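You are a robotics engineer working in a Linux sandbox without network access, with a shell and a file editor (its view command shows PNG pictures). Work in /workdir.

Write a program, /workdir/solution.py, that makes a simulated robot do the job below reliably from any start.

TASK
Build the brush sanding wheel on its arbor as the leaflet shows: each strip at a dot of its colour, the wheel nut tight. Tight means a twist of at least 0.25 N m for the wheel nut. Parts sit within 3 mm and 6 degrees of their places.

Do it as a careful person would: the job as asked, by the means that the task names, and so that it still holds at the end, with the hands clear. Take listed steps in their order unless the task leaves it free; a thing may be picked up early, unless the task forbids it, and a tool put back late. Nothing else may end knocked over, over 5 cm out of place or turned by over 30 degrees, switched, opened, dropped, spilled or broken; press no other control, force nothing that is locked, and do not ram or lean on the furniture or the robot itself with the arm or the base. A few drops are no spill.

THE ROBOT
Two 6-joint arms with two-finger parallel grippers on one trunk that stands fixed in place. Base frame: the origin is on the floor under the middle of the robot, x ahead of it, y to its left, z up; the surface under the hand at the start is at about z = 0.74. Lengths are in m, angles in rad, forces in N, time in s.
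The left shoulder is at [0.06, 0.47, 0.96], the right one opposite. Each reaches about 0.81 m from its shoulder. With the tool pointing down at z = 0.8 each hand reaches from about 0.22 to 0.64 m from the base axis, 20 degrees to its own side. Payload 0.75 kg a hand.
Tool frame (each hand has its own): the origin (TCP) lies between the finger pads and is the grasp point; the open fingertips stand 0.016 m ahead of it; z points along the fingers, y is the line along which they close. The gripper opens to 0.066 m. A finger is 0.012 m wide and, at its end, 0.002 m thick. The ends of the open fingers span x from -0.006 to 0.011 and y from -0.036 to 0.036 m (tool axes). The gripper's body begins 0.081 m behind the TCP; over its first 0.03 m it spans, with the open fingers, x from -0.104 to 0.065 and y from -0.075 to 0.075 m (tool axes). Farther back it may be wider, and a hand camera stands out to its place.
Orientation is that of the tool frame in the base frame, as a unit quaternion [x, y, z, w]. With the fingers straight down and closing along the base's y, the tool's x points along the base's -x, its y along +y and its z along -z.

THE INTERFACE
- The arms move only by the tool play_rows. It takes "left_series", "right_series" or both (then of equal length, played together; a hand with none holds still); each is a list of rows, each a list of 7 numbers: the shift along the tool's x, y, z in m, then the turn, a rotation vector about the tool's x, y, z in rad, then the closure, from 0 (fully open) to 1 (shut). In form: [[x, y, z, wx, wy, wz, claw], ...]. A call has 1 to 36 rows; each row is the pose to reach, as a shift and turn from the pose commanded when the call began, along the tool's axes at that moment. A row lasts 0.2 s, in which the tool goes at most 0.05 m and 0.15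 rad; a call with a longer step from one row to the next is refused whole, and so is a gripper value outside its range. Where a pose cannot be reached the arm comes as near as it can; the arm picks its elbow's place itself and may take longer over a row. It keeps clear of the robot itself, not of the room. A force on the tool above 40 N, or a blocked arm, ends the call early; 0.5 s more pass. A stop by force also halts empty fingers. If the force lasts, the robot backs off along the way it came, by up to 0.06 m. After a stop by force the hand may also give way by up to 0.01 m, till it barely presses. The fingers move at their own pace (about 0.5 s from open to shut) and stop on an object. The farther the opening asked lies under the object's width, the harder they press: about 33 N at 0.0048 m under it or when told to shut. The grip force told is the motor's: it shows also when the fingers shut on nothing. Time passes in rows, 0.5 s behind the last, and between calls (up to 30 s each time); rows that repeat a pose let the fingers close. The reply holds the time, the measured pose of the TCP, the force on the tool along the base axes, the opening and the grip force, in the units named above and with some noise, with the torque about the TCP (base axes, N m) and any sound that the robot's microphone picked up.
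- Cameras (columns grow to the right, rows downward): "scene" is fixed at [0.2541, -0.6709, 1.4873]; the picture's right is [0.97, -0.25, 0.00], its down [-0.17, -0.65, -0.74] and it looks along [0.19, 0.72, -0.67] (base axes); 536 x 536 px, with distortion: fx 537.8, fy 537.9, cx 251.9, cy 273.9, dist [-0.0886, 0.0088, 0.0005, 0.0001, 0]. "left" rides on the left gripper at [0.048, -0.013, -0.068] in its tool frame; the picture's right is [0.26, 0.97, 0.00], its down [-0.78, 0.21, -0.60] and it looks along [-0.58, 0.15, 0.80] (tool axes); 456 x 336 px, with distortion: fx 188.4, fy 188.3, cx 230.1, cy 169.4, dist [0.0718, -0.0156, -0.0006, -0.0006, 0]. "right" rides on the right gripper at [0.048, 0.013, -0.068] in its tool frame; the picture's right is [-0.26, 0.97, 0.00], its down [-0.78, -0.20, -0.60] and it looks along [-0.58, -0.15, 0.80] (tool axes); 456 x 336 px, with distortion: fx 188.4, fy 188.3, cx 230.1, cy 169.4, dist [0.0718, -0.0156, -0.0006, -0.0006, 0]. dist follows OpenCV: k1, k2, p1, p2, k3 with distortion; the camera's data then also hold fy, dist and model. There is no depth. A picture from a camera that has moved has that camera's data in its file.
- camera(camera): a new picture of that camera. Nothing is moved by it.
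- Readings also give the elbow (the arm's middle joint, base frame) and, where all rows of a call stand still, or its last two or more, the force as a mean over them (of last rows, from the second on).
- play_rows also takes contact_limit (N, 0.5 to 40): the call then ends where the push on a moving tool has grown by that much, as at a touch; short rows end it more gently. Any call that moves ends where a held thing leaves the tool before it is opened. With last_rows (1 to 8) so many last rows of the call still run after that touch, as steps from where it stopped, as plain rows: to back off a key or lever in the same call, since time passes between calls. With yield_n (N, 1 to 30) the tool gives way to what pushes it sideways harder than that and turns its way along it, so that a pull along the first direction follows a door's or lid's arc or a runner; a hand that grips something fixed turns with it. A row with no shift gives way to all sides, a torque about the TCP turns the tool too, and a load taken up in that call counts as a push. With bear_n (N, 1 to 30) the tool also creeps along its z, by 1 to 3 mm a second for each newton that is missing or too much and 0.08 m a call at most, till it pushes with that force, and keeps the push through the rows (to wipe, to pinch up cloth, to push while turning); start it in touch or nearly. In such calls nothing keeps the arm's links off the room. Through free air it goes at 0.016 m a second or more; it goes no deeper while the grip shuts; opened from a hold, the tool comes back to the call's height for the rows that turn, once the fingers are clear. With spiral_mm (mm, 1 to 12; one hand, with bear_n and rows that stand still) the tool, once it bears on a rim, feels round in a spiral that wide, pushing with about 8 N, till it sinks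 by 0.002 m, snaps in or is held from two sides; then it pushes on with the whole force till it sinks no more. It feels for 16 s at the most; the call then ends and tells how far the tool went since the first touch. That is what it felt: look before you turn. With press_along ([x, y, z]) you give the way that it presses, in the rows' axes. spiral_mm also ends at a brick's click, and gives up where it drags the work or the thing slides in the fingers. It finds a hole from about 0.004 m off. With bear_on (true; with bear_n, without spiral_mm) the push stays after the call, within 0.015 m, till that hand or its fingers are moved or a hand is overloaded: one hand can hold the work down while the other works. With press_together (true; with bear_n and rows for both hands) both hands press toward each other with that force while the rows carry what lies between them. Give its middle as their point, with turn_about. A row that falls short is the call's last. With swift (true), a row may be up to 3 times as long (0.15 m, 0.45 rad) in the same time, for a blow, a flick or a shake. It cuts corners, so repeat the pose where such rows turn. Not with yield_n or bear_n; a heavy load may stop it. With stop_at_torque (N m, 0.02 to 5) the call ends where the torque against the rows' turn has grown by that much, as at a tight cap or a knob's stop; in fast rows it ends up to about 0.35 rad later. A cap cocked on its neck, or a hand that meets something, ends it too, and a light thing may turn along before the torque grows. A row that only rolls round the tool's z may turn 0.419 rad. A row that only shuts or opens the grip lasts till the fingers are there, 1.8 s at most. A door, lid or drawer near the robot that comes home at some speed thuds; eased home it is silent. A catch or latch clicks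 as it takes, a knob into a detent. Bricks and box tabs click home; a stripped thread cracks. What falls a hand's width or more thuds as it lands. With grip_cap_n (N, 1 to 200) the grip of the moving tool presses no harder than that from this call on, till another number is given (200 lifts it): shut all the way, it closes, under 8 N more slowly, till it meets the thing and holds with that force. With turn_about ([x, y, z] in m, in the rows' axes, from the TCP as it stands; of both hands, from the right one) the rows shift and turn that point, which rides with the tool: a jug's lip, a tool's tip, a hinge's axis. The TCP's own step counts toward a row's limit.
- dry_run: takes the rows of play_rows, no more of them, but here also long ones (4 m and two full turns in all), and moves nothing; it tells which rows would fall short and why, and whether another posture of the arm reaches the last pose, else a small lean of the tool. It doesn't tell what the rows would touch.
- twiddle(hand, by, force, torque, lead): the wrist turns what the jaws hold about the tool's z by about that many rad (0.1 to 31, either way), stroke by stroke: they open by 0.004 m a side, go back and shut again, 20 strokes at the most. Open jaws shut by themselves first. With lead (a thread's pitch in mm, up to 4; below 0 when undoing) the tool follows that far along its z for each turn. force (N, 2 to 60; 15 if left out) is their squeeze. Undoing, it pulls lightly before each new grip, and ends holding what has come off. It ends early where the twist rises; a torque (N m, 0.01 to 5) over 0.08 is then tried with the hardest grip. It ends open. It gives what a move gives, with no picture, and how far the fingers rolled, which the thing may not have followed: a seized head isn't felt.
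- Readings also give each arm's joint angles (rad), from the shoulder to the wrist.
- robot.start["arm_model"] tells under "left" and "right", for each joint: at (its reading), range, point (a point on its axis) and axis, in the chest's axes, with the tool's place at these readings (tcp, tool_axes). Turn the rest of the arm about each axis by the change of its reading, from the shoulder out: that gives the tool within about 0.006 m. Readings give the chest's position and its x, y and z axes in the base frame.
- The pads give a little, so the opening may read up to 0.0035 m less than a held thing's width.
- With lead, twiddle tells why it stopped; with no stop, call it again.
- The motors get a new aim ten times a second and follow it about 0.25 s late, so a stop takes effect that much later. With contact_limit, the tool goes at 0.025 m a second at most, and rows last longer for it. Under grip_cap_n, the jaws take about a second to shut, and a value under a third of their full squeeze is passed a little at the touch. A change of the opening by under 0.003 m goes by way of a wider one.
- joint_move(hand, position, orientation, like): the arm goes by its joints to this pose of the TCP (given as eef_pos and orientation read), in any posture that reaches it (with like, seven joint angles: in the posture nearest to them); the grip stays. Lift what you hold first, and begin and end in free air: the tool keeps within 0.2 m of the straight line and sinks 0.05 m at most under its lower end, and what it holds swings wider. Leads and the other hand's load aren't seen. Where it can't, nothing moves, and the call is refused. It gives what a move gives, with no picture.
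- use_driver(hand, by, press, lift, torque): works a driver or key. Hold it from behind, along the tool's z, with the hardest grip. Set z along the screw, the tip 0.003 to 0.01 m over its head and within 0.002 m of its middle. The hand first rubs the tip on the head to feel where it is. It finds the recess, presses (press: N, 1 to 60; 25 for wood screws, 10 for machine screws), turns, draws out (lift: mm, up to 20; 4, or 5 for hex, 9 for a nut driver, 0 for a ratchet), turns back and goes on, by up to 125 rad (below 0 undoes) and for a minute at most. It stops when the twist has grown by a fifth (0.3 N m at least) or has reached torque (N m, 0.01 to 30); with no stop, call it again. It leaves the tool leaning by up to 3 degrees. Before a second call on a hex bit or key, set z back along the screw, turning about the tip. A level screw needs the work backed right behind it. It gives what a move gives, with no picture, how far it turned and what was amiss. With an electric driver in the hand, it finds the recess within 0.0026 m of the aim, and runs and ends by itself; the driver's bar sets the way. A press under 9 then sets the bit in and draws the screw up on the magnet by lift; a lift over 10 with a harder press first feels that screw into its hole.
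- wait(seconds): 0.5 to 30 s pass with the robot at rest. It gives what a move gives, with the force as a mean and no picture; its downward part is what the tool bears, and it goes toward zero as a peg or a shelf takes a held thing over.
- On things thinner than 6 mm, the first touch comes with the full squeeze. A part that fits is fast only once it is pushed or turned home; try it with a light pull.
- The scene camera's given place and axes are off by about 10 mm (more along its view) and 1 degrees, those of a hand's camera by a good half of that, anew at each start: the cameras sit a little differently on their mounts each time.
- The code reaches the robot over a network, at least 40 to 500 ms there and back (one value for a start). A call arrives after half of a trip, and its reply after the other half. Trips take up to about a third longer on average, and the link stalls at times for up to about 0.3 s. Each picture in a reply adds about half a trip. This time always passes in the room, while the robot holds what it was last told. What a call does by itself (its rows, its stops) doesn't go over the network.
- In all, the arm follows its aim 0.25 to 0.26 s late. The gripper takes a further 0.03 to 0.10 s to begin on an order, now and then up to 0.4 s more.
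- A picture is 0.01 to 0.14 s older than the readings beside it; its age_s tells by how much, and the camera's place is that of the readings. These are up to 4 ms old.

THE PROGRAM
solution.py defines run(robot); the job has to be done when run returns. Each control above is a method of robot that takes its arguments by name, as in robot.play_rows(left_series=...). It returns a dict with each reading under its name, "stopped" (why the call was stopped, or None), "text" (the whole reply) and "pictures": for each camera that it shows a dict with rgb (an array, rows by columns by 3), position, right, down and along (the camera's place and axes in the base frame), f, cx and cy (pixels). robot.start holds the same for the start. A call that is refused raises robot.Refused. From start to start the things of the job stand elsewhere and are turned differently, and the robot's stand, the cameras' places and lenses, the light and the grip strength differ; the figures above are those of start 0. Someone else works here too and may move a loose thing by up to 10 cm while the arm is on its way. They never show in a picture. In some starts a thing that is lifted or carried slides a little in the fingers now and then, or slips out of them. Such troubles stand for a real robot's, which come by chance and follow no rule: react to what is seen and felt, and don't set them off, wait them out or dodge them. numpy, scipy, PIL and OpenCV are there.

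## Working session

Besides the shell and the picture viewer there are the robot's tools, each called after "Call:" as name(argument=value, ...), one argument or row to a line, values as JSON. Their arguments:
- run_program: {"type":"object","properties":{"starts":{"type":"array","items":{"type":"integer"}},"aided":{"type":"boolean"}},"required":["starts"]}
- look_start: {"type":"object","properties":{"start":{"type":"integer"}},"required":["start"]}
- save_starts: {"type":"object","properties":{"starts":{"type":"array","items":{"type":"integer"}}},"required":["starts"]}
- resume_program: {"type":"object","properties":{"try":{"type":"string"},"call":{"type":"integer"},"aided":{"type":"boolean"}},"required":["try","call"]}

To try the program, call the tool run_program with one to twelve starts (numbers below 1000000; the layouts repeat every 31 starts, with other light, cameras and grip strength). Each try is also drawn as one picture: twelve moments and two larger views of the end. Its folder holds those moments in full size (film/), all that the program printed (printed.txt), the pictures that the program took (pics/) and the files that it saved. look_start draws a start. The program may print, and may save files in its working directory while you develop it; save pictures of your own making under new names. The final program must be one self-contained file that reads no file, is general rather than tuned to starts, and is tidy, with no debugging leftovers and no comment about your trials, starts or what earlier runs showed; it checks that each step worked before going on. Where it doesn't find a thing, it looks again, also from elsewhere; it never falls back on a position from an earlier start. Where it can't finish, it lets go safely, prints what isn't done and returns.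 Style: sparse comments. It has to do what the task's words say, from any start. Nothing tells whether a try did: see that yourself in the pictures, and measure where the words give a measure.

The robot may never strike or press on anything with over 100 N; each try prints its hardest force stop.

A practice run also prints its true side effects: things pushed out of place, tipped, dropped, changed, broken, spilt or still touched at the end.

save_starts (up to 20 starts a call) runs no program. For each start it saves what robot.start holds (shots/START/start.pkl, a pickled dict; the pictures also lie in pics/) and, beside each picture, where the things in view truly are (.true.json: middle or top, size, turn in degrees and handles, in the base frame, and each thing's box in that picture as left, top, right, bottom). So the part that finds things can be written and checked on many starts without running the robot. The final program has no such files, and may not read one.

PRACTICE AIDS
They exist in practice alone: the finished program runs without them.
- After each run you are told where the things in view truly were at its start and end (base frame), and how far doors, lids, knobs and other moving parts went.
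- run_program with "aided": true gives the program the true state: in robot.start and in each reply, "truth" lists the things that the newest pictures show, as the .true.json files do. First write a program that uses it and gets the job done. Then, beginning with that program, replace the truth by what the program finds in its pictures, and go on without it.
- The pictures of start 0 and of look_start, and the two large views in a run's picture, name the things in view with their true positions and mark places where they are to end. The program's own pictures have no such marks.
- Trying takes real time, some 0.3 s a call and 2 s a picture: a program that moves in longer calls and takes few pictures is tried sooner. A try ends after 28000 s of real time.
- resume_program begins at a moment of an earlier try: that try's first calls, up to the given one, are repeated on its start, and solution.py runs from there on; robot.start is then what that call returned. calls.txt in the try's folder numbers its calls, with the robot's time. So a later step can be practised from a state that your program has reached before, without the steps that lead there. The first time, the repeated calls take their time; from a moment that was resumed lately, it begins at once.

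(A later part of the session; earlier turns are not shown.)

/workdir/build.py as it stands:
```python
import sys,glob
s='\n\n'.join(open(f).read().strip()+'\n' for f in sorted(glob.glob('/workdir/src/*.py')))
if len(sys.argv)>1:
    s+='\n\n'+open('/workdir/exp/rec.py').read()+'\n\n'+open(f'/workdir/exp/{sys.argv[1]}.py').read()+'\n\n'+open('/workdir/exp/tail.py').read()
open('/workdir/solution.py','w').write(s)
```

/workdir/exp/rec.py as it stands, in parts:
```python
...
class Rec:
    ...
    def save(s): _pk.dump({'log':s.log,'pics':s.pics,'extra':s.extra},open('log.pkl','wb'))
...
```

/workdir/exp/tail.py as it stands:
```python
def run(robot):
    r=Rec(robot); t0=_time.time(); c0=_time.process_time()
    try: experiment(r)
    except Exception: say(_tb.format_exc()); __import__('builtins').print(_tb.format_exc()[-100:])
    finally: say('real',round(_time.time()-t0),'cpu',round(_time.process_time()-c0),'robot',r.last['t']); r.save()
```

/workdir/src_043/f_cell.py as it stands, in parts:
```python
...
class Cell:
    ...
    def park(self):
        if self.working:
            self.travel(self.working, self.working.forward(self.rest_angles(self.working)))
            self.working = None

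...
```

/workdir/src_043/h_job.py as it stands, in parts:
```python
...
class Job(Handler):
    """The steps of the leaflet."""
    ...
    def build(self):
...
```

Call:
run_program(
  starts=[1036,1037,1038,1039,1040,1041,1042,1043,1044,1045,1046,1047],
  aided=false,
)

```text
start 1036: the program ran to its end; ended at 1876 s after 664 calls; force stops 2, the hardest at 40 N; side effects: none; picture: runs/043_start1036/film.png
truly, at the start (base frame, m): spacer collar middle [0.322, 0.357, 0.748], turned -163.0 degrees; flange middle [0.528, 0.303, 0.745], turned 180.0 degrees; flange middle [0.461, 0.138, 0.745], turned -16.0 degrees; slotted hub middle [0.59, -0.039, 0.77], turned -143.0 degrees; coarse brush strip middle [0.502, 0.463, 0.778], turned -81.0 degrees; coarse brush strip middle [0.542, 0.469, 0.778], turned -81.0 degrees; coarse brush strip middle [0.581, 0.475, 0.778], turned -81.0 degrees; coarse brush strip middle [0.621, 0.481, 0.778], turned -81.0 degrees; coarse brush strip middle [0.66, 0.487, 0.778], turned -81.0 degrees; coarse brush strip middle [0.7, 0.494, 0.778], turned -81.0 degrees; fine brush strip middle [0.375, -0.177, 0.778], turned -100.0 degrees; fine brush strip middle [0.414, -0.184, 0.778], turned -100.0 degrees; fine brush strip middle [0.453, -0.191, 0.778], turned -100.0 degrees; fine brush strip middle [0.493, -0.198, 0.778], turned -100.0 degrees; fine brush strip middle [0.532, -0.206, 0.778], turned -100.0 degrees; fine brush strip middle [0.571, -0.213, 0.778], turned -100.0 degrees
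truly, at the end (base frame, m): spacer collar middle [0.575, 0.132, 0.762], turned -51.0 degrees; flange middle [0.575, 0.132, 0.775], turned -140.0 degrees; flange middle [0.575, 0.132, 0.845], turned -16.0 degrees; slotted hub middle [0.575, 0.132, 0.81], turned 150.0 degrees; coarse brush strip middle [0.616, 0.109, 0.81], turned -30.0 degrees; coarse brush strip middle [0.575, 0.179, 0.81], turned 90.0 degrees; coarse brush strip middle [0.616, 0.156, 0.81], turned 30.0 degrees; coarse brush strip middle [0.534, 0.156, 0.81], turned 150.0 degrees; coarse brush strip middle [0.534, 0.109, 0.81], turned -150.0 degrees; coarse brush strip middle [0.575, 0.085, 0.81], turned -90.0 degrees; fine brush strip middle [0.551, 0.173, 0.81], turned 120.0 degrees; fine brush strip middle [0.528, 0.131, 0.81], turned -178.0 degrees; fine brush strip middle [0.552, 0.091, 0.81], turned -120.0 degrees; fine brush strip middle [0.622, 0.132, 0.81], turned 0.0 degrees; fine brush strip middle [0.599, 0.091, 0.81], turned -60.0 degrees; wheel nut middle [0.575, 0.133, 0.862], turned 84.0 degrees
The wheel is built and its nut is tight.

start 1037: the program ran to its end; ended at 1746 s after 606 calls; force stops 0; side effects: none; picture: runs/043_start1037/film.png
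truly, at the start (base frame, m): spacer collar middle [0.426, -0.017, 0.748], turned -178.0 degrees; flange middle [0.547, 0.143, 0.745], turned -2.0 degrees; flange middle [0.544, -0.169, 0.745], turned 51.0 degrees; slotted hub middle [0.428, 0.137, 0.77], turned 146.0 degrees; coarse brush strip middle [0.429, 0.312, 0.778], turned -79.0 degrees; coarse brush strip middle [0.469, 0.32, 0.778], turned -79.0 degrees; coarse brush strip middle [0.508, 0.328, 0.778], turned -79.0 degrees; coarse brush strip middle [0.547, 0.335, 0.778], turned -79.0 degrees; coarse brush strip middle [0.586, 0.343, 0.778], turned -79.0 degrees; coarse brush strip middle [0.625, 0.351, 0.778], turned -79.0 degrees; fine brush strip middle [0.345, -0.299, 0.778], turned -82.0 degrees; fine brush strip middle [0.384, -0.294, 0.778], turned -82.0 degrees; fine brush strip middle [0.424, -0.289, 0.778], turned -82.0 degrees; fine brush strip middle [0.464, -0.283, 0.778], turned -82.0 degrees; fine brush strip middle [0.503, -0.278, 0.778], turned -82.0 degrees; fine brush strip middle [0.543, -0.272, 0.778], turned -82.0 degrees
truly, at the end (base frame, m): flange middle [0.525, 0.032, 0.845], turned 110.0 degrees; slotted hub middle [0.525, 0.032, 0.81], turned -153.0 degrees; coarse brush strip middle [0.527, 0.079, 0.81], turned 87.0 degrees; coarse brush strip middle [0.567, 0.054, 0.81], turned 27.0 degrees; coarse brush strip middle [0.523, -0.015, 0.81], turned -93.0 degrees; coarse brush strip middle [0.485, 0.057, 0.81], turned 147.0 degrees; coarse brush strip middle [0.564, 0.006, 0.81], turned -33.0 degrees; coarse brush strip middle [0.483, 0.011, 0.81], turned -153.0 degrees; fine brush strip middle [0.546, -0.01, 0.81], turned -63.0 degrees; fine brush strip middle [0.478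, 0.034, 0.81], turned 177.0 degrees; fine brush strip middle [0.55, 0.071, 0.81], turned 57.0 degrees; fine brush strip middle [0.5, -0.008, 0.81], turned -123.0 degrees; fine brush strip middle [0.503, 0.074, 0.81], turned 118.0 degrees; fine brush strip middle [0.572, 0.03, 0.81], turned -2.0 degrees; wheel nut middle [0.524, 0.032, 0.862], turned 168.0 degrees; fine strip rack middle [0.441, -0.286, 0.752], turned -82.0 degrees
The wheel is built and its nut is tight.

start 1038: the program ran to its end; ended at 2279 s after 754 calls; force stops 1, the hardest at 40 N; side effects: none; picture: runs/043_start1038/film.png
truly, at the start (base frame, m): spacer collar middle [0.439, -0.214, 0.748], turned -92.0 degrees; flange middle [0.408, 0.106, 0.745], turned 12.0 degrees; flange middle [0.546, 0.167, 0.745], turned -16.0 degrees; slotted hub middle [0.603, -0.086, 0.77], turned 74.0 degrees; coarse brush strip middle [0.42, 0.39, 0.778], turned -104.0 degrees; coarse brush strip middle [0.459, 0.381, 0.778], turned -104.0 degrees; coarse brush strip middle [0.498, 0.371, 0.778], turned -104.0 degrees; coarse brush strip middle [0.537, 0.362, 0.778], turned -104.0 degrees; coarse brush strip middle [0.576, 0.352, 0.778], turned -104.0 degrees; coarse brush strip middle [0.615, 0.343, 0.778], turned -104.0 degrees; fine brush strip middle [0.551, -0.259, 0.778], turned -103.0 degrees; fine brush strip middle [0.59, -0.268, 0.778], turned -103.0 degrees; fine brush strip middle [0.629, -0.277, 0.778], turned -103.0 degrees; fine brush strip middle [0.668, -0.287, 0.778], turned -103.0 degrees; fine brush strip middle [0.707, -0.296, 0.778], turned -103.0 degrees; fine brush strip middle [0.746, -0.305, 0.778], turned -103.0 degrees
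truly, at the end (base frame, m): flange middle [0.525, 0.032, 0.845], turned 31.0 degrees; slotted hub middle [0.525, 0.032, 0.81], turned -32.0 degrees; coarse brush strip middle [0.566, 0.054, 0.81], turned 28.0 degrees; coarse brush strip middle [0.485, 0.057, 0.81], turned 148.0 degrees; coarse brush strip middle [0.527, 0.079, 0.81], turned 88.0 degrees; coarse brush strip middle [0.565, 0.007, 0.81], turned -32.0 degrees; coarse brush strip middle [0.524, -0.015, 0.81], turned -92.0 degrees; coarse brush strip middle [0.483, 0.01, 0.81], turned -152.0 degrees; fine brush strip middle [0.503, 0.074, 0.81], turned 118.0 degrees; fine brush strip middle [0.478, 0.034, 0.81], turned 177.0 degrees; fine brush strip middle [0.55, 0.072, 0.81], turned 58.0 degrees; fine brush strip middle [0.547, -0.009, 0.81], turned -62.0 degrees; fine brush strip middle [0.572, 0.031, 0.81], turned -2.0 degrees; fine brush strip middle [0.5, -0.008, 0.81], turned -122.0 degrees; wheel nut middle [0.525, 0.031, 0.862], turned -107.0 degrees; coarse strip rack middle [0.51, 0.369, 0.752], turned -104.0 degrees
Trying again: the spacer collar slipped out of the fingers.
Trying again: the flange is not where it was.
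Trying again: the hub is not where it was.
Trying again: the hub is not where it was.
The wheel is built and its nut is tight.

start 1039: the program ran to its end; ended at 1697 s after 638 calls; force stops 0; side effects: none; picture: runs/043_start1039/film.png
truly, at the start (base frame, m): spacer collar middle [0.387, 0.137, 0.748], turned 125.0 degrees; flange middle [0.493, 0.152, 0.745], turned 92.0 degrees; flange middle [0.35, -0.06, 0.745], turned 107.0 degrees; slotted hub middle [0.616, 0.143, 0.77], turned 167.0 degrees; coarse brush strip middle [0.352, 0.374, 0.778], turned -99.0 degrees; coarse brush strip middle [0.392, 0.368, 0.778], turned -99.0 degrees; coarse brush strip middle [0.431, 0.361, 0.778], turned -99.0 degrees; coarse brush strip middle [0.471, 0.355, 0.778], turned -99.0 degrees; coarse brush strip middle [0.51, 0.349, 0.778], turned -99.0 degrees; coarse brush strip middle [0.55, 0.342, 0.778], turned -99.0 degrees; fine brush strip middle [0.406, -0.253, 0.778], turned -114.0 degrees; fine brush strip middle [0.443, -0.269, 0.778], turned -114.0 degrees; fine brush strip middle [0.48, -0.285, 0.778], turned -114.0 degrees; fine brush strip middle [0.516, -0.301, 0.778], turned -114.0 degrees; fine brush strip middle [0.553, -0.318, 0.778], turned -114.0 degrees; fine brush strip middle [0.589, -0.334, 0.778], turned -114.0 degrees
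truly, at the end (base frame, m): flange middle [0.525, 0.032, 0.845], turned 121.0 degrees; slotted hub middle [0.525, 0.032, 0.81], turned 150.0 degrees; coarse brush strip middle [0.525, 0.079, 0.81], turned 90.0 degrees; coarse brush strip middle [0.525, -0.015, 0.81], turned -90.0 degrees; coarse brush strip middle [0.484, 0.055, 0.81], turned 150.0 degrees; coarse brush strip middle [0.566, 0.008, 0.81], turned -30.0 degrees; coarse brush strip middle [0.484, 0.008, 0.81], turned -150.0 degrees; fine brush strip middle [0.502, 0.072, 0.81], turned 120.0 degrees; fine brush strip middle [0.478, 0.032, 0.81], turned -180.0 degrees; fine brush strip middle [0.549, -0.009, 0.81], turned -60.0 degrees; fine brush strip middle [0.501, -0.009, 0.81], turned -121.0 degrees; fine brush strip middle [0.548, 0.073, 0.81], turned 60.0 degrees; wheel nut middle [0.526, 0.033, 0.862], turned 27.0 degrees; coarse strip rack middle [0.451, 0.359, 0.752], turned -99.0 degrees; fine strip rack middle [0.498, -0.292, 0.752], turned -114.0 degrees
The wheel is built and its nut is tight.

start 1040: the program ran to its end; ended at 1737 s after 636 calls; force stops 0; side effects: none; picture: runs/043_start1040/film.png
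truly, at the start (base frame, m): spacer collar middle [0.508, 0.174, 0.748], turned -3.0 degrees; flange middle [0.425, 0.062, 0.745], turned 180.0 degrees; flange middle [0.429, -0.415, 0.745], turned -147.0 degrees; slotted hub middle [0.341, 0.205, 0.77], turned -29.0 degrees; coarse brush strip middle [0.318, 0.364, 0.778], turned -92.0 degrees; coarse brush strip middle [0.358, 0.362, 0.778], turned -92.0 degrees; coarse brush strip middle [0.398, 0.361, 0.778], turned -92.0 degrees; coarse brush strip middle [0.438, 0.36, 0.778], turned -92.0 degrees; coarse brush strip middle [0.478, 0.358, 0.778], turned -92.0 degrees; coarse brush strip middle [0.518, 0.357, 0.778], turned -92.0 degrees; fine brush strip middle [0.425, -0.232, 0.778], turned -100.0 degrees; fine brush strip middle [0.465, -0.239, 0.778], turned -100.0 degrees; fine brush strip middle [0.504, -0.246, 0.778], turned -100.0 degrees; fine brush strip middle [0.544, -0.253, 0.778], turned -100.0 degrees; fine brush strip middle [0.583, -0.26, 0.778], turned -100.0 degrees; fine brush strip middle [0.622, -0.267, 0.778], turned -100.0 degrees
truly, at the end (base frame, m): flange middle [0.525, 0.032, 0.845], turned 109.0 degrees; slotted hub middle [0.525, 0.032, 0.81], turned 92.0 degrees; coarse brush strip middle [0.566, 0.009, 0.81], turned -29.0 degrees; coarse brush strip middle [0.484, 0.055, 0.81], turned 151.0 degrees; coarse brush strip middle [0.526, -0.015, 0.81], turned -89.0 degrees; coarse brush strip middle [0.524, 0.079, 0.81], turned 91.0 degrees; coarse brush strip middle [0.485, 0.007, 0.81], turned -149.0 degrees; fine brush strip middle [0.501, 0.072, 0.81], turned 121.0 degrees; fine brush strip middle [0.478, 0.029, 0.81], turned -176.0 degrees; fine brush strip middle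 [0.548, 0.073, 0.81], turned 61.0 degrees; fine brush strip middle [0.572, 0.033, 0.81], turned 1.0 degrees; fine brush strip middle [0.503, -0.01, 0.81], turned -119.0 degrees; fine brush strip middle [0.549, -0.009, 0.81], turned -59.0 degrees; wheel nut middle [0.524, 0.032, 0.862], turned 165.0 degrees; coarse strip rack middle [0.415, 0.361, 0.752], turned -92.0 degrees; fine strip rack middle [0.525, -0.249, 0.752], turned -100.0 degrees
The wheel is built and its nut is tight.

start 1041: the program ran to its end; ended at 1979 s after 661 calls; force stops 0; side effects: none; picture: runs/043_start1041/film.png
truly, at the start (base frame, m): spacer collar middle [0.275, 0.113, 0.748], turned 104.0 degrees; flange middle [0.558, -0.091, 0.745], turned 89.0 degrees; flange middle [0.333, -0.107, 0.745], turned 96.0 degrees; slotted hub middle [0.399, 0.106, 0.77], turned -95.0 degrees; coarse brush strip middle [0.493, 0.377, 0.778], turned -99.0 degrees; coarse brush strip middle [0.533, 0.371, 0.778], turned -99.0 degrees; coarse brush strip middle [0.572, 0.365, 0.778], turned -99.0 degrees; coarse brush strip middle [0.612, 0.358, 0.778], turned -99.0 degrees; coarse brush strip middle [0.652, 0.352, 0.778], turned -99.0 degrees; coarse brush strip middle [0.691, 0.346, 0.778], turned -99.0 degrees; fine brush strip middle [0.305, -0.263, 0.778], turned -78.0 degrees; fine brush strip middle [0.344, -0.255, 0.778], turned -78.0 degrees; fine brush strip middle [0.383, -0.246, 0.778], turned -78.0 degrees; fine brush strip middle [0.422, -0.237, 0.778], turned -78.0 degrees; fine brush strip middle [0.461, -0.229, 0.778], turned -78.0 degrees; fine brush strip middle [0.5, -0.22, 0.778], turned -78.0 degrees
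truly, at the end (base frame, m): flange middle [0.525, 0.032, 0.845], turned 155.0 degrees; slotted hub middle [0.525, 0.032, 0.81], turned -31.0 degrees; coarse brush strip middle [0.524, -0.015, 0.81], turned -91.0 degrees; coarse brush strip middle [0.565, 0.008, 0.81], turned -31.0 degrees; coarse brush strip middle [0.526, 0.079, 0.81], turned 89.0 degrees; coarse brush strip middle [0.484, 0.009, 0.81], turned -151.0 degrees; coarse brush strip middle [0.566, 0.054, 0.81], turned 29.0 degrees; coarse brush strip middle [0.484, 0.054, 0.81], turned 154.0 degrees; fine brush strip middle [0.478, 0.033, 0.81], turned 179.0 degrees; fine brush strip middle [0.548, -0.009, 0.81], turned -61.0 degrees; fine brush strip middle [0.502, 0.073, 0.81], turned 119.0 degrees; fine brush strip middle [0.572, 0.031, 0.81], turned -1.0 degrees; fine brush strip middle [0.549, 0.072, 0.81], turned 59.0 degrees; fine brush strip middle [0.501, -0.008, 0.81], turned -122.0 degrees; wheel nut middle [0.526, 0.031, 0.862], turned -29.0 degrees; fine strip rack middle [0.402, -0.241, 0.752], turned -78.0 degrees
The wheel is built and its nut is tight.

start 1042: the program ran to its end; ended at 2083 s after 739 calls; force stops 0; side effects: none; picture: runs/043_start1042/film.png
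truly, at the start (base frame, m): spacer collar middle [0.488, 0.459, 0.748], turned 4.0 degrees; flange middle [0.361, 0.132, 0.745], turned -161.0 degrees; flange middle [0.486, -0.326, 0.745], turned -150.0 degrees; slotted hub middle [0.507, 0.14, 0.77], turned 106.0 degrees; coarse brush strip middle [0.324, 0.319, 0.778], turned -108.0 degrees; coarse brush strip middle [0.362, 0.306, 0.778], turned -108.0 degrees; coarse brush strip middle [0.4, 0.294, 0.778], turned -108.0 degrees; coarse brush strip middle [0.438, 0.281, 0.778], turned -108.0 degrees; coarse brush strip middle [0.476, 0.268, 0.778], turned -108.0 degrees; coarse brush strip middle [0.514, 0.256, 0.778], turned -108.0 degrees; fine brush strip middle [0.45, -0.206, 0.778], turned -72.0 degrees; fine brush strip middle [0.488, -0.194, 0.778], turned -72.0 degrees; fine brush strip middle [0.526, -0.182, 0.778], turned -72.0 degrees; fine brush strip middle [0.564, -0.17, 0.778], turned -72.0 degrees; fine brush strip middle [0.602, -0.158, 0.778], turned -72.0 degrees; fine brush strip middle [0.641, -0.146, 0.778], turned -72.0 degrees
truly, at the end (base frame, m): flange middle [0.525, 0.032, 0.775], turned -31.0 degrees; flange middle [0.525, 0.032, 0.845], turned -29.0 degrees; slotted hub middle [0.525, 0.032, 0.81], turned 30.0 degrees; coarse brush strip middle [0.525, -0.015, 0.81], turned -90.0 degrees; coarse brush strip middle [0.525, 0.079, 0.81], turned 90.0 degrees; coarse brush strip middle [0.566, 0.008, 0.81], turned -30.0 degrees; coarse brush strip middle [0.566, 0.055, 0.81], turned 30.0 degrees; coarse brush strip middle [0.485, 0.056, 0.81], turned 149.0 degrees; coarse brush strip middle [0.484, 0.009, 0.81], turned -150.0 degrees; fine brush strip middle [0.478, 0.033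, 0.81], turned 180.0 degrees; fine brush strip middle [0.502, -0.008, 0.81], turned -120.0 degrees; fine brush strip middle [0.572, 0.032, 0.81], turned 0.0 degrees; fine brush strip middle [0.502, 0.073, 0.81], turned 120.0 degrees; fine brush strip middle [0.548, -0.009, 0.81], turned -61.0 degrees; wheel nut middle [0.524, 0.033, 0.862], turned 134.0 degrees; coarse strip rack middle [0.417, 0.289, 0.752], turned -108.0 degrees
The wheel is built and its nut is tight.

start 1043: the program ran to its end; ended at 1753 s after 638 calls; force stops 0; side effects: none; picture: runs/043_start1043/film.png
truly, at the start (base frame, m): spacer collar middle [0.278, 0.39, 0.748], turned 123.0 degrees; flange middle [0.336, 0.13, 0.745], turned -69.0 degrees; flange middle [0.554, -0.029, 0.745], turned -3.0 degrees; slotted hub middle [0.339, 0.317, 0.77], turned 82.0 degrees; coarse brush strip middle [0.445, 0.355, 0.778], turned -68.0 degrees; coarse brush strip middle [0.483, 0.37, 0.778], turned -68.0 degrees; coarse brush strip middle [0.52, 0.385, 0.778], turned -68.0 degrees; coarse brush strip middle [0.557, 0.4, 0.778], turned -68.0 degrees; coarse brush strip middle [0.594, 0.415, 0.778], turned -68.0 degrees; coarse brush strip middle [0.631, 0.43, 0.778], turned -68.0 degrees; fine brush strip middle [0.357, -0.247, 0.778], turned -98.0 degrees; fine brush strip middle [0.396, -0.252, 0.778], turned -98.0 degrees; fine brush strip middle [0.436, -0.257, 0.778], turned -98.0 degrees; fine brush strip middle [0.475, -0.263, 0.778], turned -98.0 degrees; fine brush strip middle [0.515, -0.268, 0.778], turned -98.0 degrees; fine brush strip middle [0.555, -0.273, 0.778], turned -98.0 degrees
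truly, at the end (base frame, m): flange middle [0.525, 0.082, 0.845], turned -16.0 degrees; slotted hub middle [0.525, 0.082, 0.81], turned 152.0 degrees; coarse brush strip middle [0.526, 0.035, 0.81], turned -88.0 degrees; coarse brush strip middle [0.524, 0.129, 0.81], turned 92.0 degrees; coarse brush strip middle [0.566, 0.06, 0.81], turned -28.0 degrees; coarse brush strip middle [0.484, 0.104, 0.81], turned 151.0 degrees; coarse brush strip middle [0.485, 0.057, 0.81], turned -149.0 degrees; fine brush strip middle [0.478, 0.08, 0.81], turned -178.0 degrees; fine brush strip middle [0.503, 0.041, 0.81], turned -118.0 degrees; fine brush strip middle [0.547, 0.123, 0.81], turned 62.0 degrees; fine brush strip middle [0.549, 0.042, 0.81], turned -59.0 degrees; fine brush strip middle [0.572, 0.083, 0.81], turned 2.0 degrees; fine brush strip middle [0.501, 0.122, 0.81], turned 121.0 degrees; wheel nut middle [0.525, 0.083, 0.862], turned 85.0 degrees; coarse strip rack middle [0.538, 0.394, 0.752], turned -68.0 degrees; fine strip rack middle [0.461, -0.26, 0.752], turned -98.0 degrees
The wheel is built and its nut is tight.

start 1044: the program ran to its end; ended at 2039 s after 706 calls; force stops 0; side effects: none; picture: runs/043_start1044/film.png
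truly, at the start (base frame, m): spacer collar middle [0.43, 0.112, 0.748], turned -38.0 degrees; flange middle [0.438, 0.455, 0.745], turned 147.0 degrees; flange middle [0.341, 0.004, 0.745], turned 140.0 degrees; slotted hub middle [0.484, -0.025, 0.77], turned 86.0 degrees; coarse brush strip middle [0.385, 0.308, 0.778], turned -106.0 degrees; coarse brush strip middle [0.423, 0.297, 0.778], turned -106.0 degrees; coarse brush strip middle [0.462, 0.286, 0.778], turned -106.0 degrees; coarse brush strip middle [0.5, 0.275, 0.778], turned -106.0 degrees; coarse brush strip middle [0.539, 0.265, 0.778], turned -106.0 degrees; coarse brush strip middle [0.577, 0.254, 0.778], turned -106.0 degrees; fine brush strip middle [0.488, -0.25, 0.778], turned -83.0 degrees; fine brush strip middle [0.528, -0.245, 0.778], turned -83.0 degrees; fine brush strip middle [0.568, -0.24, 0.778], turned -83.0 degrees; fine brush strip middle [0.607, -0.235, 0.778], turned -83.0 degrees; fine brush strip middle [0.647, -0.231, 0.778], turned -83.0 degrees; fine brush strip middle [0.687, -0.226, 0.778], turned -83.0 degrees
truly, at the end (base frame, m): flange middle [0.525, 0.082, 0.845], turned -97.0 degrees; slotted hub middle [0.525, 0.082, 0.81], turned 90.0 degrees; coarse brush strip middle [0.566, 0.105, 0.81], turned 30.0 degrees; coarse brush strip middle [0.525, 0.129, 0.81], turned 90.0 degrees; coarse brush strip middle [0.484, 0.058, 0.81], turned -150.0 degrees; coarse brush strip middle [0.566, 0.058, 0.81], turned -30.0 degrees; coarse brush strip middle [0.485, 0.105, 0.81], turned 150.0 degrees; coarse brush strip middle [0.525, 0.035, 0.81], turned -90.0 degrees; fine brush strip middle [0.478, 0.082, 0.81], turned 179.0 degrees; fine brush strip middle [0.572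, 0.081, 0.81], turned 0.0 degrees; fine brush strip middle [0.501, 0.041, 0.81], turned -120.0 degrees; fine brush strip middle [0.502, 0.123, 0.81], turned 120.0 degrees; fine brush strip middle [0.549, 0.041, 0.81], turned -60.0 degrees; wheel nut middle [0.525, 0.081, 0.862], turned -107.0 degrees; coarse strip rack middle [0.482, 0.281, 0.752], turned -106.0 degrees
Trying again: the spacer collar is not where it was.
Trying again: the flange slipped out of the fingers.
The wheel is built and its nut is tight.

start 1045: the program ran to its end; ended at 1814 s after 624 calls; force stops 1, the hardest at 45 N; side effects: none; picture: runs/043_start1045/film.png
truly, at the start (base frame, m): spacer collar middle [0.339, 0.245, 0.748], turned 148.0 degrees; flange middle [0.603, 0.151, 0.745], turned -18.0 degrees; flange middle [0.369, 0.03, 0.745], turned 6.0 degrees; slotted hub middle [0.494, 0.206, 0.77], turned 70.0 degrees; coarse brush strip middle [0.505, 0.31, 0.778], turned -55.0 degrees; coarse brush strip middle [0.538, 0.333, 0.778], turned -55.0 degrees; coarse brush strip middle [0.57, 0.356, 0.778], turned -55.0 degrees; coarse brush strip middle [0.603, 0.379, 0.778], turned -55.0 degrees; coarse brush strip middle [0.635, 0.403, 0.778], turned -55.0 degrees; coarse brush strip middle [0.668, 0.426, 0.778], turned -55.0 degrees; fine brush strip middle [0.302, -0.22, 0.778], turned -84.0 degrees; fine brush strip middle [0.342, -0.216, 0.778], turned -84.0 degrees; fine brush strip middle [0.381, -0.212, 0.778], turned -84.0 degrees; fine brush strip middle [0.421, -0.207, 0.778], turned -84.0 degrees; fine brush strip middle [0.461, -0.203, 0.778], turned -84.0 degrees; fine brush strip middle [0.501, -0.199, 0.778], turned -84.0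 degrees
truly, at the end (base frame, m): flange middle [0.525, 0.032, 0.845], turned -55.0 degrees; slotted hub middle [0.525, 0.032, 0.81], turned 151.0 degrees; coarse brush strip middle [0.565, 0.056, 0.81], turned 31.0 degrees; coarse brush strip middle [0.524, 0.079, 0.81], turned 91.0 degrees; coarse brush strip middle [0.526, -0.015, 0.81], turned -89.0 degrees; coarse brush strip middle [0.485, 0.008, 0.81], turned -149.0 degrees; coarse brush strip middle [0.566, 0.009, 0.81], turned -29.0 degrees; coarse brush strip middle [0.484, 0.054, 0.81], turned 151.0 degrees; fine brush strip middle [0.501, 0.072, 0.81], turned 121.0 degrees; fine brush strip middle [0.549, -0.008, 0.81], turned -59.0 degrees; fine brush strip middle [0.478, 0.031, 0.81], turned -179.0 degrees; fine brush strip middle [0.547, 0.073, 0.81], turned 61.0 degrees; fine brush strip middle [0.502, -0.009, 0.81], turned -119.0 degrees; fine brush strip middle [0.572, 0.032, 0.81], turned 0.0 degrees; wheel nut middle [0.525, 0.031, 0.862], turned -84.0 degrees; coarse strip rack middle [0.586, 0.368, 0.752], turned -55.0 degrees
Trying again: the left arm stopped in row 8 (left hand): the force on the tool passed its limit at 45 N (the readings are from after the stop); the commanded pose is now the measured one.
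Trying again: the hub is not where it was.
The wheel is built and its nut is tight.

start 1046: the program ran to its end; ended at 2146 s after 803 calls; force stops 0; side effects: none; picture: runs/043_start1046/film.png
truly, at the start (base frame, m): spacer collar middle [0.618, -0.074, 0.748], turned -100.0 degrees; flange middle [0.491, 0.158, 0.745], turned 146.0 degrees; flange middle [0.418, -0.004, 0.745], turned 170.0 degrees; slotted hub middle [0.544, -0.127, 0.77], turned -111.0 degrees; coarse brush strip middle [0.478, 0.292, 0.778], turned -84.0 degrees; coarse brush strip middle [0.518, 0.296, 0.778], turned -84.0 degrees; coarse brush strip middle [0.557, 0.3, 0.778], turned -84.0 degrees; coarse brush strip middle [0.597, 0.304, 0.778], turned -84.0 degrees; coarse brush strip middle [0.637, 0.308, 0.778], turned -84.0 degrees; coarse brush strip middle [0.677, 0.312, 0.778], turned -84.0 degrees; fine brush strip middle [0.411, -0.325, 0.778], turned -78.0 degrees; fine brush strip middle [0.45, -0.317, 0.778], turned -78.0 degrees; fine brush strip middle [0.489, -0.308, 0.778], turned -78.0 degrees; fine brush strip middle [0.528, -0.3, 0.778], turned -78.0 degrees; fine brush strip middle [0.568, -0.291, 0.778], turned -78.0 degrees; fine brush strip middle [0.607, -0.283, 0.778], turned -78.0 degrees
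truly, at the end (base frame, m): flange middle [0.575, 0.032, 0.845], turned -153.0 degrees; slotted hub middle [0.575, 0.032, 0.81], turned -90.0 degrees; coarse brush strip middle [0.575, 0.079, 0.81], turned 90.0 degrees; coarse brush strip middle [0.616, 0.055, 0.81], turned 30.0 degrees; coarse brush strip middle [0.534, 0.055, 0.81], turned 150.0 degrees; coarse brush strip middle [0.575, -0.015, 0.81], turned -90.0 degrees; coarse brush strip middle [0.616, 0.008, 0.81], turned -30.0 degrees; coarse brush strip middle [0.534, 0.008, 0.81], turned -150.0 degrees; fine brush strip middle [0.598, 0.072, 0.81], turned 60.0 degrees; fine brush strip middle [0.528, 0.032, 0.81], turned 180.0 degrees; fine brush strip middle [0.551, -0.009, 0.81], turned -120.0 degrees; fine brush strip middle [0.598, -0.009, 0.81], turned -60.0 degrees; fine brush strip middle [0.551, 0.072, 0.81], turned 120.0 degrees; fine brush strip middle [0.622, 0.031, 0.81], turned 0.0 degrees; wheel nut middle [0.574, 0.031, 0.862], turned -132.0 degrees; fine strip rack middle [0.507, -0.304, 0.752], turned -77.0 degrees
Trying again: the hub is not where it was.
Trying again: the hub is not where it was.
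Trying again: the hub is not where it was.
The wheel is built and its nut is tight.

start 1047: the program ran to its end; ended at 1821 s after 688 calls; force stops 0; side effects: none; picture: runs/043_start1047/film.png
truly, at the start (base frame, m): spacer collar middle [0.33, -0.027, 0.748], turned 110.0 degrees; flange middle [0.244, 0.291, 0.745], turned 96.0 degrees; flange middle [0.522, -0.079, 0.745], turned -150.0 degrees; slotted hub middle [0.586, 0.162, 0.77], turned -126.0 degrees; coarse brush strip middle [0.442, 0.384, 0.778], turned -121.0 degrees; coarse brush strip middle [0.476, 0.363, 0.778], turned -121.0 degrees; coarse brush strip middle [0.511, 0.342, 0.778], turned -121.0 degrees; coarse brush strip middle [0.545, 0.322, 0.778], turned -121.0 degrees; coarse brush strip middle [0.579, 0.301, 0.778], turned -121.0 degrees; coarse brush strip middle [0.613, 0.28, 0.778], turned -121.0 degrees; fine brush strip middle [0.476, -0.291, 0.778], turned -92.0 degrees; fine brush strip middle [0.516, -0.292, 0.778], turned -92.0 degrees; fine brush strip middle [0.556, -0.294, 0.778], turned -92.0 degrees; fine brush strip middle [0.596, -0.295, 0.778], turned -92.0 degrees; fine brush strip middle [0.636, -0.297, 0.778], turned -92.0 degrees; fine brush strip middle [0.676, -0.299, 0.778], turned -92.0 degrees
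truly, at the end (base frame, m): flange middle [0.525, 0.032, 0.845], turned 146.0 degrees; slotted hub middle [0.525, 0.032, 0.81], turned -150.0 degrees; coarse brush strip middle [0.526, 0.079, 0.81], turned 90.0 degrees; coarse brush strip middle [0.485, 0.056, 0.81], turned 150.0 degrees; coarse brush strip middle [0.525, -0.015, 0.81], turned -90.0 degrees; coarse brush strip middle [0.566, 0.055, 0.81], turned 30.0 degrees; coarse brush strip middle [0.484, 0.008, 0.81], turned -150.0 degrees; coarse brush strip middle [0.566, 0.008, 0.81], turned -30.0 degrees; fine brush strip middle [0.478, 0.032, 0.81], turned 179.0 degrees; fine brush strip middle [0.549, 0.072, 0.81], turned 60.0 degrees; fine brush strip middle [0.502, 0.072, 0.81], turned 120.0 degrees; fine brush strip middle [0.502, -0.009, 0.81], turned -120.0 degrees; fine brush strip middle [0.572, 0.032, 0.81], turned 0.0 degrees; fine brush strip middle [0.548, -0.009, 0.81], turned -60.0 degrees; wheel nut middle [0.524, 0.031, 0.862], turned -150.0 degrees; coarse strip rack middle [0.53, 0.332, 0.752], turned -121.0 degrees
Trying again: the hand is held up on its way to the flange.
The wheel is built and its nut is tight.
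```

```bash
cd /workdir && cmp solution.py solution_043.py && cmp solution.py runs/043_start1047/solution.py && echo same && python3 - <<'E'
import glob,os
from PIL import Image,ImageDraw
for s in range(1036,1048):
    P=sorted(glob.glob(f'runs/043_start{s}/pics/*.png'),key=lambda p:int(os.path.basename(p).split('_')[0]))
    print(s,len(P),[os.path.basename(p) for p in P[-2:]])
E
```

```text
same
1036 136 ['718_left.png', '724_left.png']
1037 128 ['660_left.png', '667_left.png']
1038 158 ['813_left.png', '819_left.png']
1039 133 ['692_left.png', '698_left.png']
1040 131 ['690_left.png', '696_left.png']
1041 135 ['717_left.png', '723_left.png']
1042 143 ['796_left.png', '802_left.png']
1043 131 ['692_left.png', '698_left.png']
1044 144 ['764_left.png', '770_left.png']
1045 134 ['679_left.png', '685_left.png']
1046 161 ['860_left.png', '866_left.png']
1047 139 ['744_left.png', '750_left.png']
```

```bash
cd /workdir && python3 - <<'E'
import glob,os,json
import numpy as np
from PIL import Image,ImageDraw
axes={1036:(0.575,0.132),1043:(0.525,0.082),1044:(0.525,0.082),1046:(0.575,0.032)}
W,H=300,220
sheet=Image.new('RGB',(4*W,3*H))
for n,s in enumerate(range(1036,1048)):
    P=sorted(glob.glob(f'runs/043_start{s}/pics/*.png'),key=lambda p:int(os.path.basename(p).split('_')[0]))
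    im=Image.open(P[-1]).convert('RGB').crop((78,0,378,220))
    im=Image.fromarray((255*(np.array(im)/255)**0.7).astype('uint8'))
    ImageDraw.Draw(im).text((3,3),str(s),fill=(255,255,0))
    sheet.paste(im,(n%4*W,n//4*H))
sheet.save('v/end043.png')
print(open(P[-1].replace('.png','.json')).read()[:500])
E
```

```text
{"position": [0.4525, 0.002, 0.8877], "right": [-0.4514, 0.887, -0.0969], "down": [0.0888, 0.1528, 0.9842], "along": [0.8879, 0.4357, -0.1478], "f": 188.4, "cx": 230.1, "cy": 169.4, "fy": 188.3, "dist": [0.0718, -0.0156, -0.0006, -0.0006, 0], "model": "radial", "age_s": 0.034}
```

View /workdir/v/end043.png

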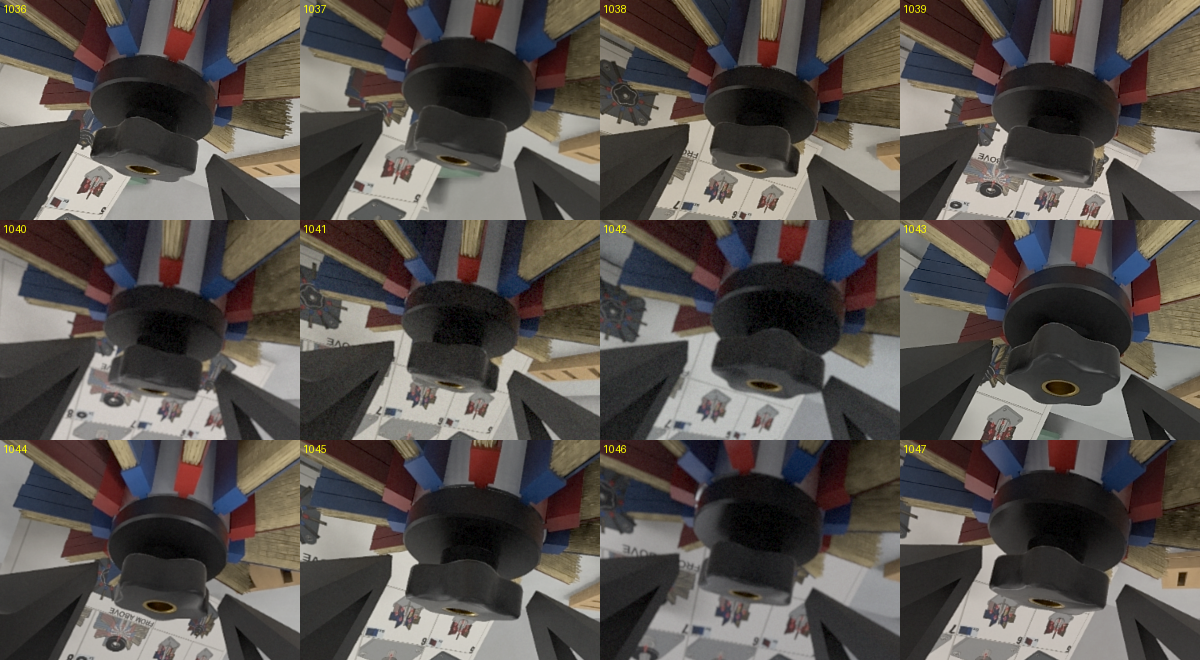

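```bash
cd /workdir && python3 - <<'E'
import glob,os,json
import numpy as np
from PIL import Image,ImageDraw
axes={1036:(0.575,0.132),1043:(0.525,0.082),1044:(0.525,0.082)}
W,H=400,260
sheet=Image.new('RGB',(3*W,2*H))
for n,s in enumerate((1036,1039,1040,1042,1043,1044)):
    P=sorted(glob.glob(f'runs/043_start{s}/pics/*.png'),key=lambda p:int(os.path.basename(p).split('_')[0]))
    top=np.r_[axes.get(s,(0.525,0.032)),0.84]; best=None
    for p in P[-42:]:
        j=json.load(open(p.replace('.png','.json'))); d=top-j['position']
        c=np.array([d@j['right'],d@j['down'],d@j['along']])
        if c[2]<0.05 or np.linalg.norm(d)>0.25: continue
        u,v=c[:2]/c[2]*j['f']+[j['cx'],j['cy']]; el=np.degrees(np.arcsin(-d[2]/np.linalg.norm(d)))
        if 90<u<370 and 45<v<150 and el>30: best=(p,u,v,el)
    p,u,v,el=best
    x0=int(np.clip(u-150,0,156)); y0=int(np.clip(v-110,0,141))
    im=Image.open(p).convert('RGB').crop((x0,y0,x0+300,y0+195)).resize((W,H),Image.LANCZOS)
    im=Image.fromarray((255*(np.array(im)/255)**0.7).astype('uint8'))
    ImageDraw.Draw(im).text((3,3),f'{s} {os.path.basename(p)} {len(P)-P.index(p)} from end',fill=(255,255,0))
    sheet.paste(im,(n%3*W,n//3*H))
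sheet.save('v/top043.png')
E
```

```text
(no output)
```

View /workdir/v/top043.png

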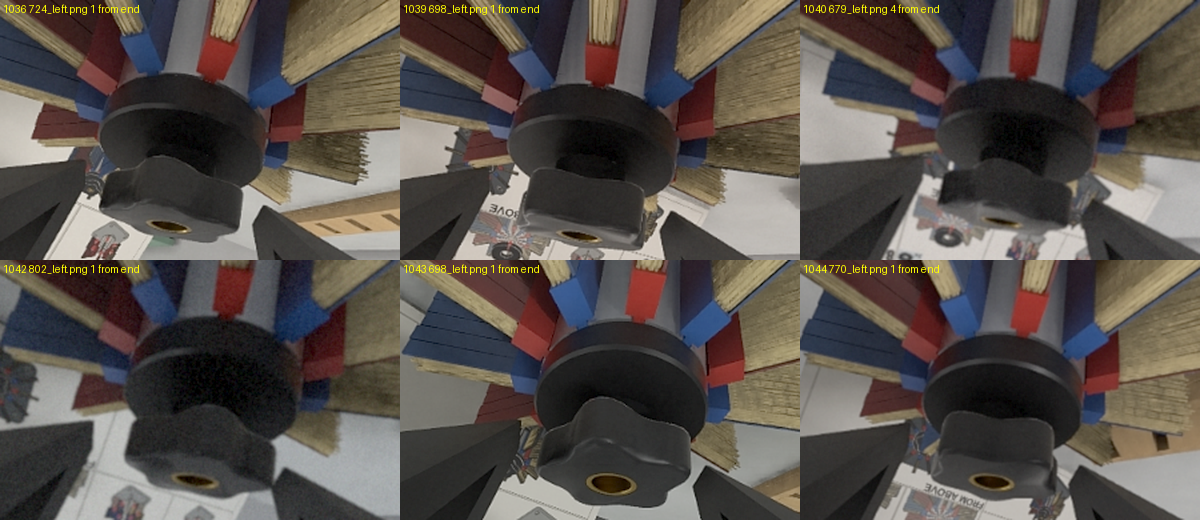

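```bash
cd /workdir && python3 - <<'E'
import glob,os,json
import numpy as np
from PIL import Image,ImageDraw
axes={1036:(0.575,0.132),1043:(0.525,0.082),1044:(0.525,0.082)}
W,H=400,260
sheet=Image.new('RGB',(3*W,2*H))
for n,s in enumerate((1036,1039,1040,1042,1043,1044)):
    P=sorted(glob.glob(f'runs/043_start{s}/pics/*.png'),key=lambda p:int(os.path.basename(p).split('_')[0]))
    top=np.r_[axes.get(s,(0.525,0.032)),0.84]; best=None
    for p in P[-50:]:
        j=json.load(open(p.replace('.png','.json'))); d=top-j['position']
        c=np.array([d@j['right'],d@j['down'],d@j['along']])
        if c[2]<0.05 or np.linalg.norm(d)>0.25 or j['position'][2]<0.93: continue
        u,v=c[:2]/c[2]*j['f']+[j['cx'],j['cy']]; el=np.degrees(np.arcsin(-d[2]/np.linalg.norm(d)))
        if 90<u<370 and 45<v<160 and el>42: best=(p,u,v,el)
    p,u,v,el=best
    x0=int(np.clip(u-150,0,156)); y0=int(np.clip(v-100,0,141))
    im=Image.open(p).convert('RGB').crop((x0,y0,x0+300,y0+195)).resize((W,H),Image.LANCZOS)
    im=Image.fromarray((255*(np.array(im)/255)**0.7).astype('uint8'))
    ImageDraw.Draw(im).text((3,3),f'{s} {os.path.basename(p)} {len(P)-P.index(p)} from end',fill=(255,255,0))
    sheet.paste(im,(n%3*W,n//3*H))
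sheet.save('v/top043b.png')
E
```

```text
(no output)
```

View /workdir/v/top043b.png

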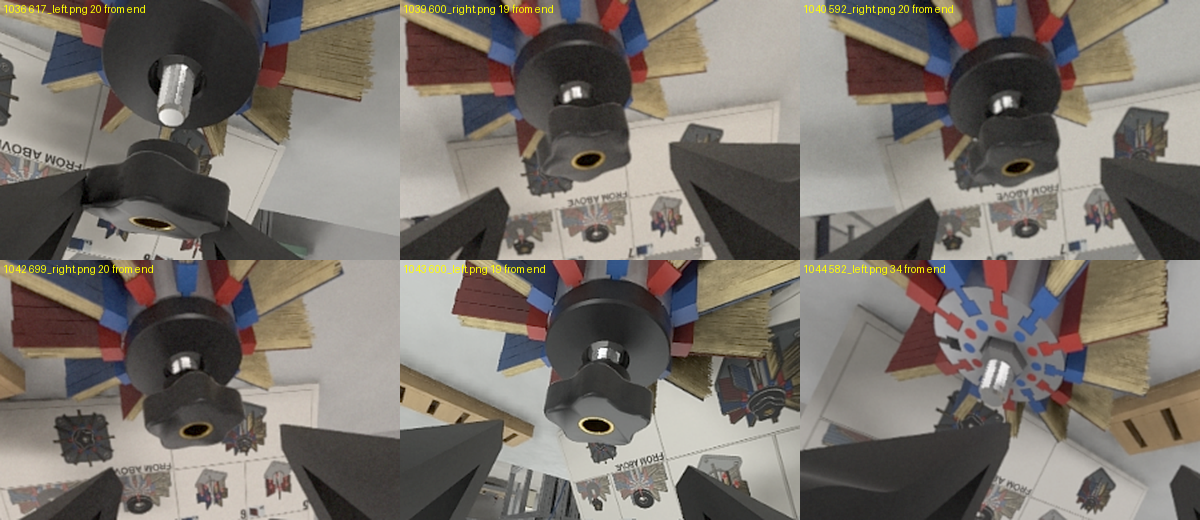

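```bash
cd /workdir && python3 - <<'E'
import glob,os,json
import numpy as np
from PIL import Image,ImageDraw
axes={1036:(0.575,0.132),1043:(0.525,0.082),1044:(0.525,0.082)}
W,H=400,280
sheet=Image.new('RGB',(3*W,2*H))
for n,s in enumerate((1036,1039,1040,1042,1043,1044)):
    P=sorted(glob.glob(f'runs/043_start{s}/pics/*.png'),key=lambda p:int(os.path.basename(p).split('_')[0]))
    top=np.r_[axes.get(s,(0.525,0.032)),0.84]; best=None
    for p in P[-50:-18]:
        j=json.load(open(p.replace('.png','.json'))); d=top-j['position']
        c=np.array([d@j['right'],d@j['down'],d@j['along']])
        if c[2]<0.05 or np.linalg.norm(d)>0.25: continue
        u,v=c[:2]/c[2]*j['f']+[j['cx'],j['cy']]
        if not(40<u<420 and 20<v<200): continue
        a=np.array(Image.open(p).convert('RGB')).astype(float); r=int(0.018/c[2]*j['f'])
        patch=a[max(int(v)-r,0):int(v)+r,max(int(u)-r,0):int(u)+r]
        dark=(patch.max(-1)<0.4*np.percentile(a.max(-1),85)).mean()
        if dark<0.2: best=(p,u,v)
    p,u,v=best
    x0=int(np.clip(u-110,0,236)); y0=int(np.clip(v-77,0,182))
    im=Image.open(p).convert('RGB').crop((x0,y0,x0+220,y0+154)).resize((W,H),Image.LANCZOS)
    im=Image.fromarray((255*(np.array(im)/255)**0.75).astype('uint8'))
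    ImageDraw.Draw(im).text((3,3),f'{s} {os.path.basename(p)} {len(P)-P.index(p)} from end',fill=(255,255,0))
    sheet.paste(im,(n%3*W,n//3*H))
sheet.save('v/top043c.png')
E
```

```text
(no output)
```

View /workdir/v/top043c.png

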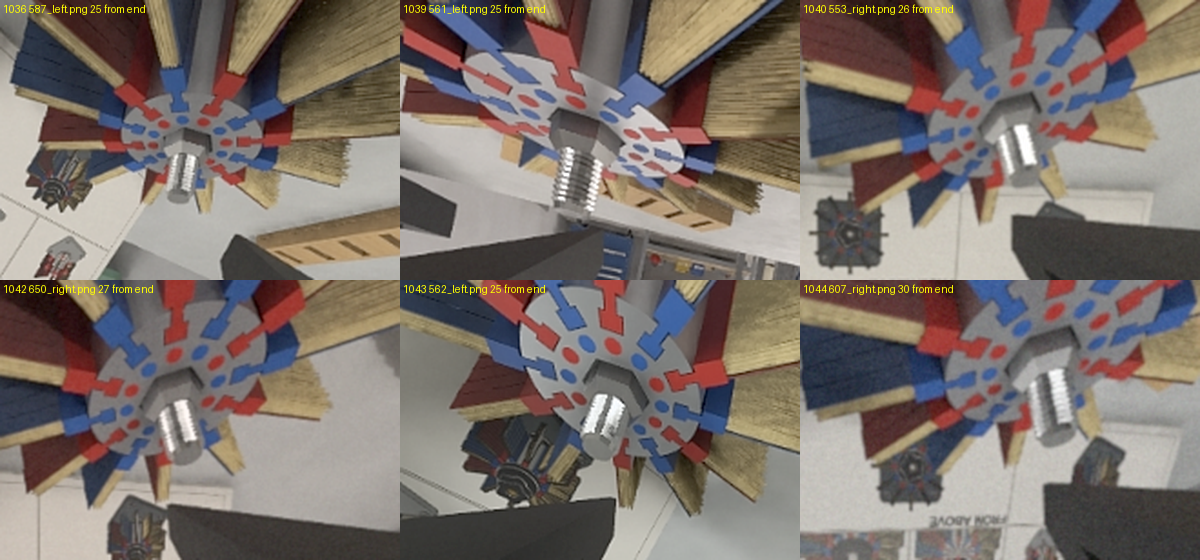

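```bash
cd /workdir && cat > exp/e12.py <<'E'
class _Done(BaseException): pass
def _stop(*a): raise _Done()
Job.fill=_stop
def experiment(r):
    job=Job(r)
    try: job.build()
    except _Done: job.park()
E
python3 build.py e12
```

```text
(no output)
```

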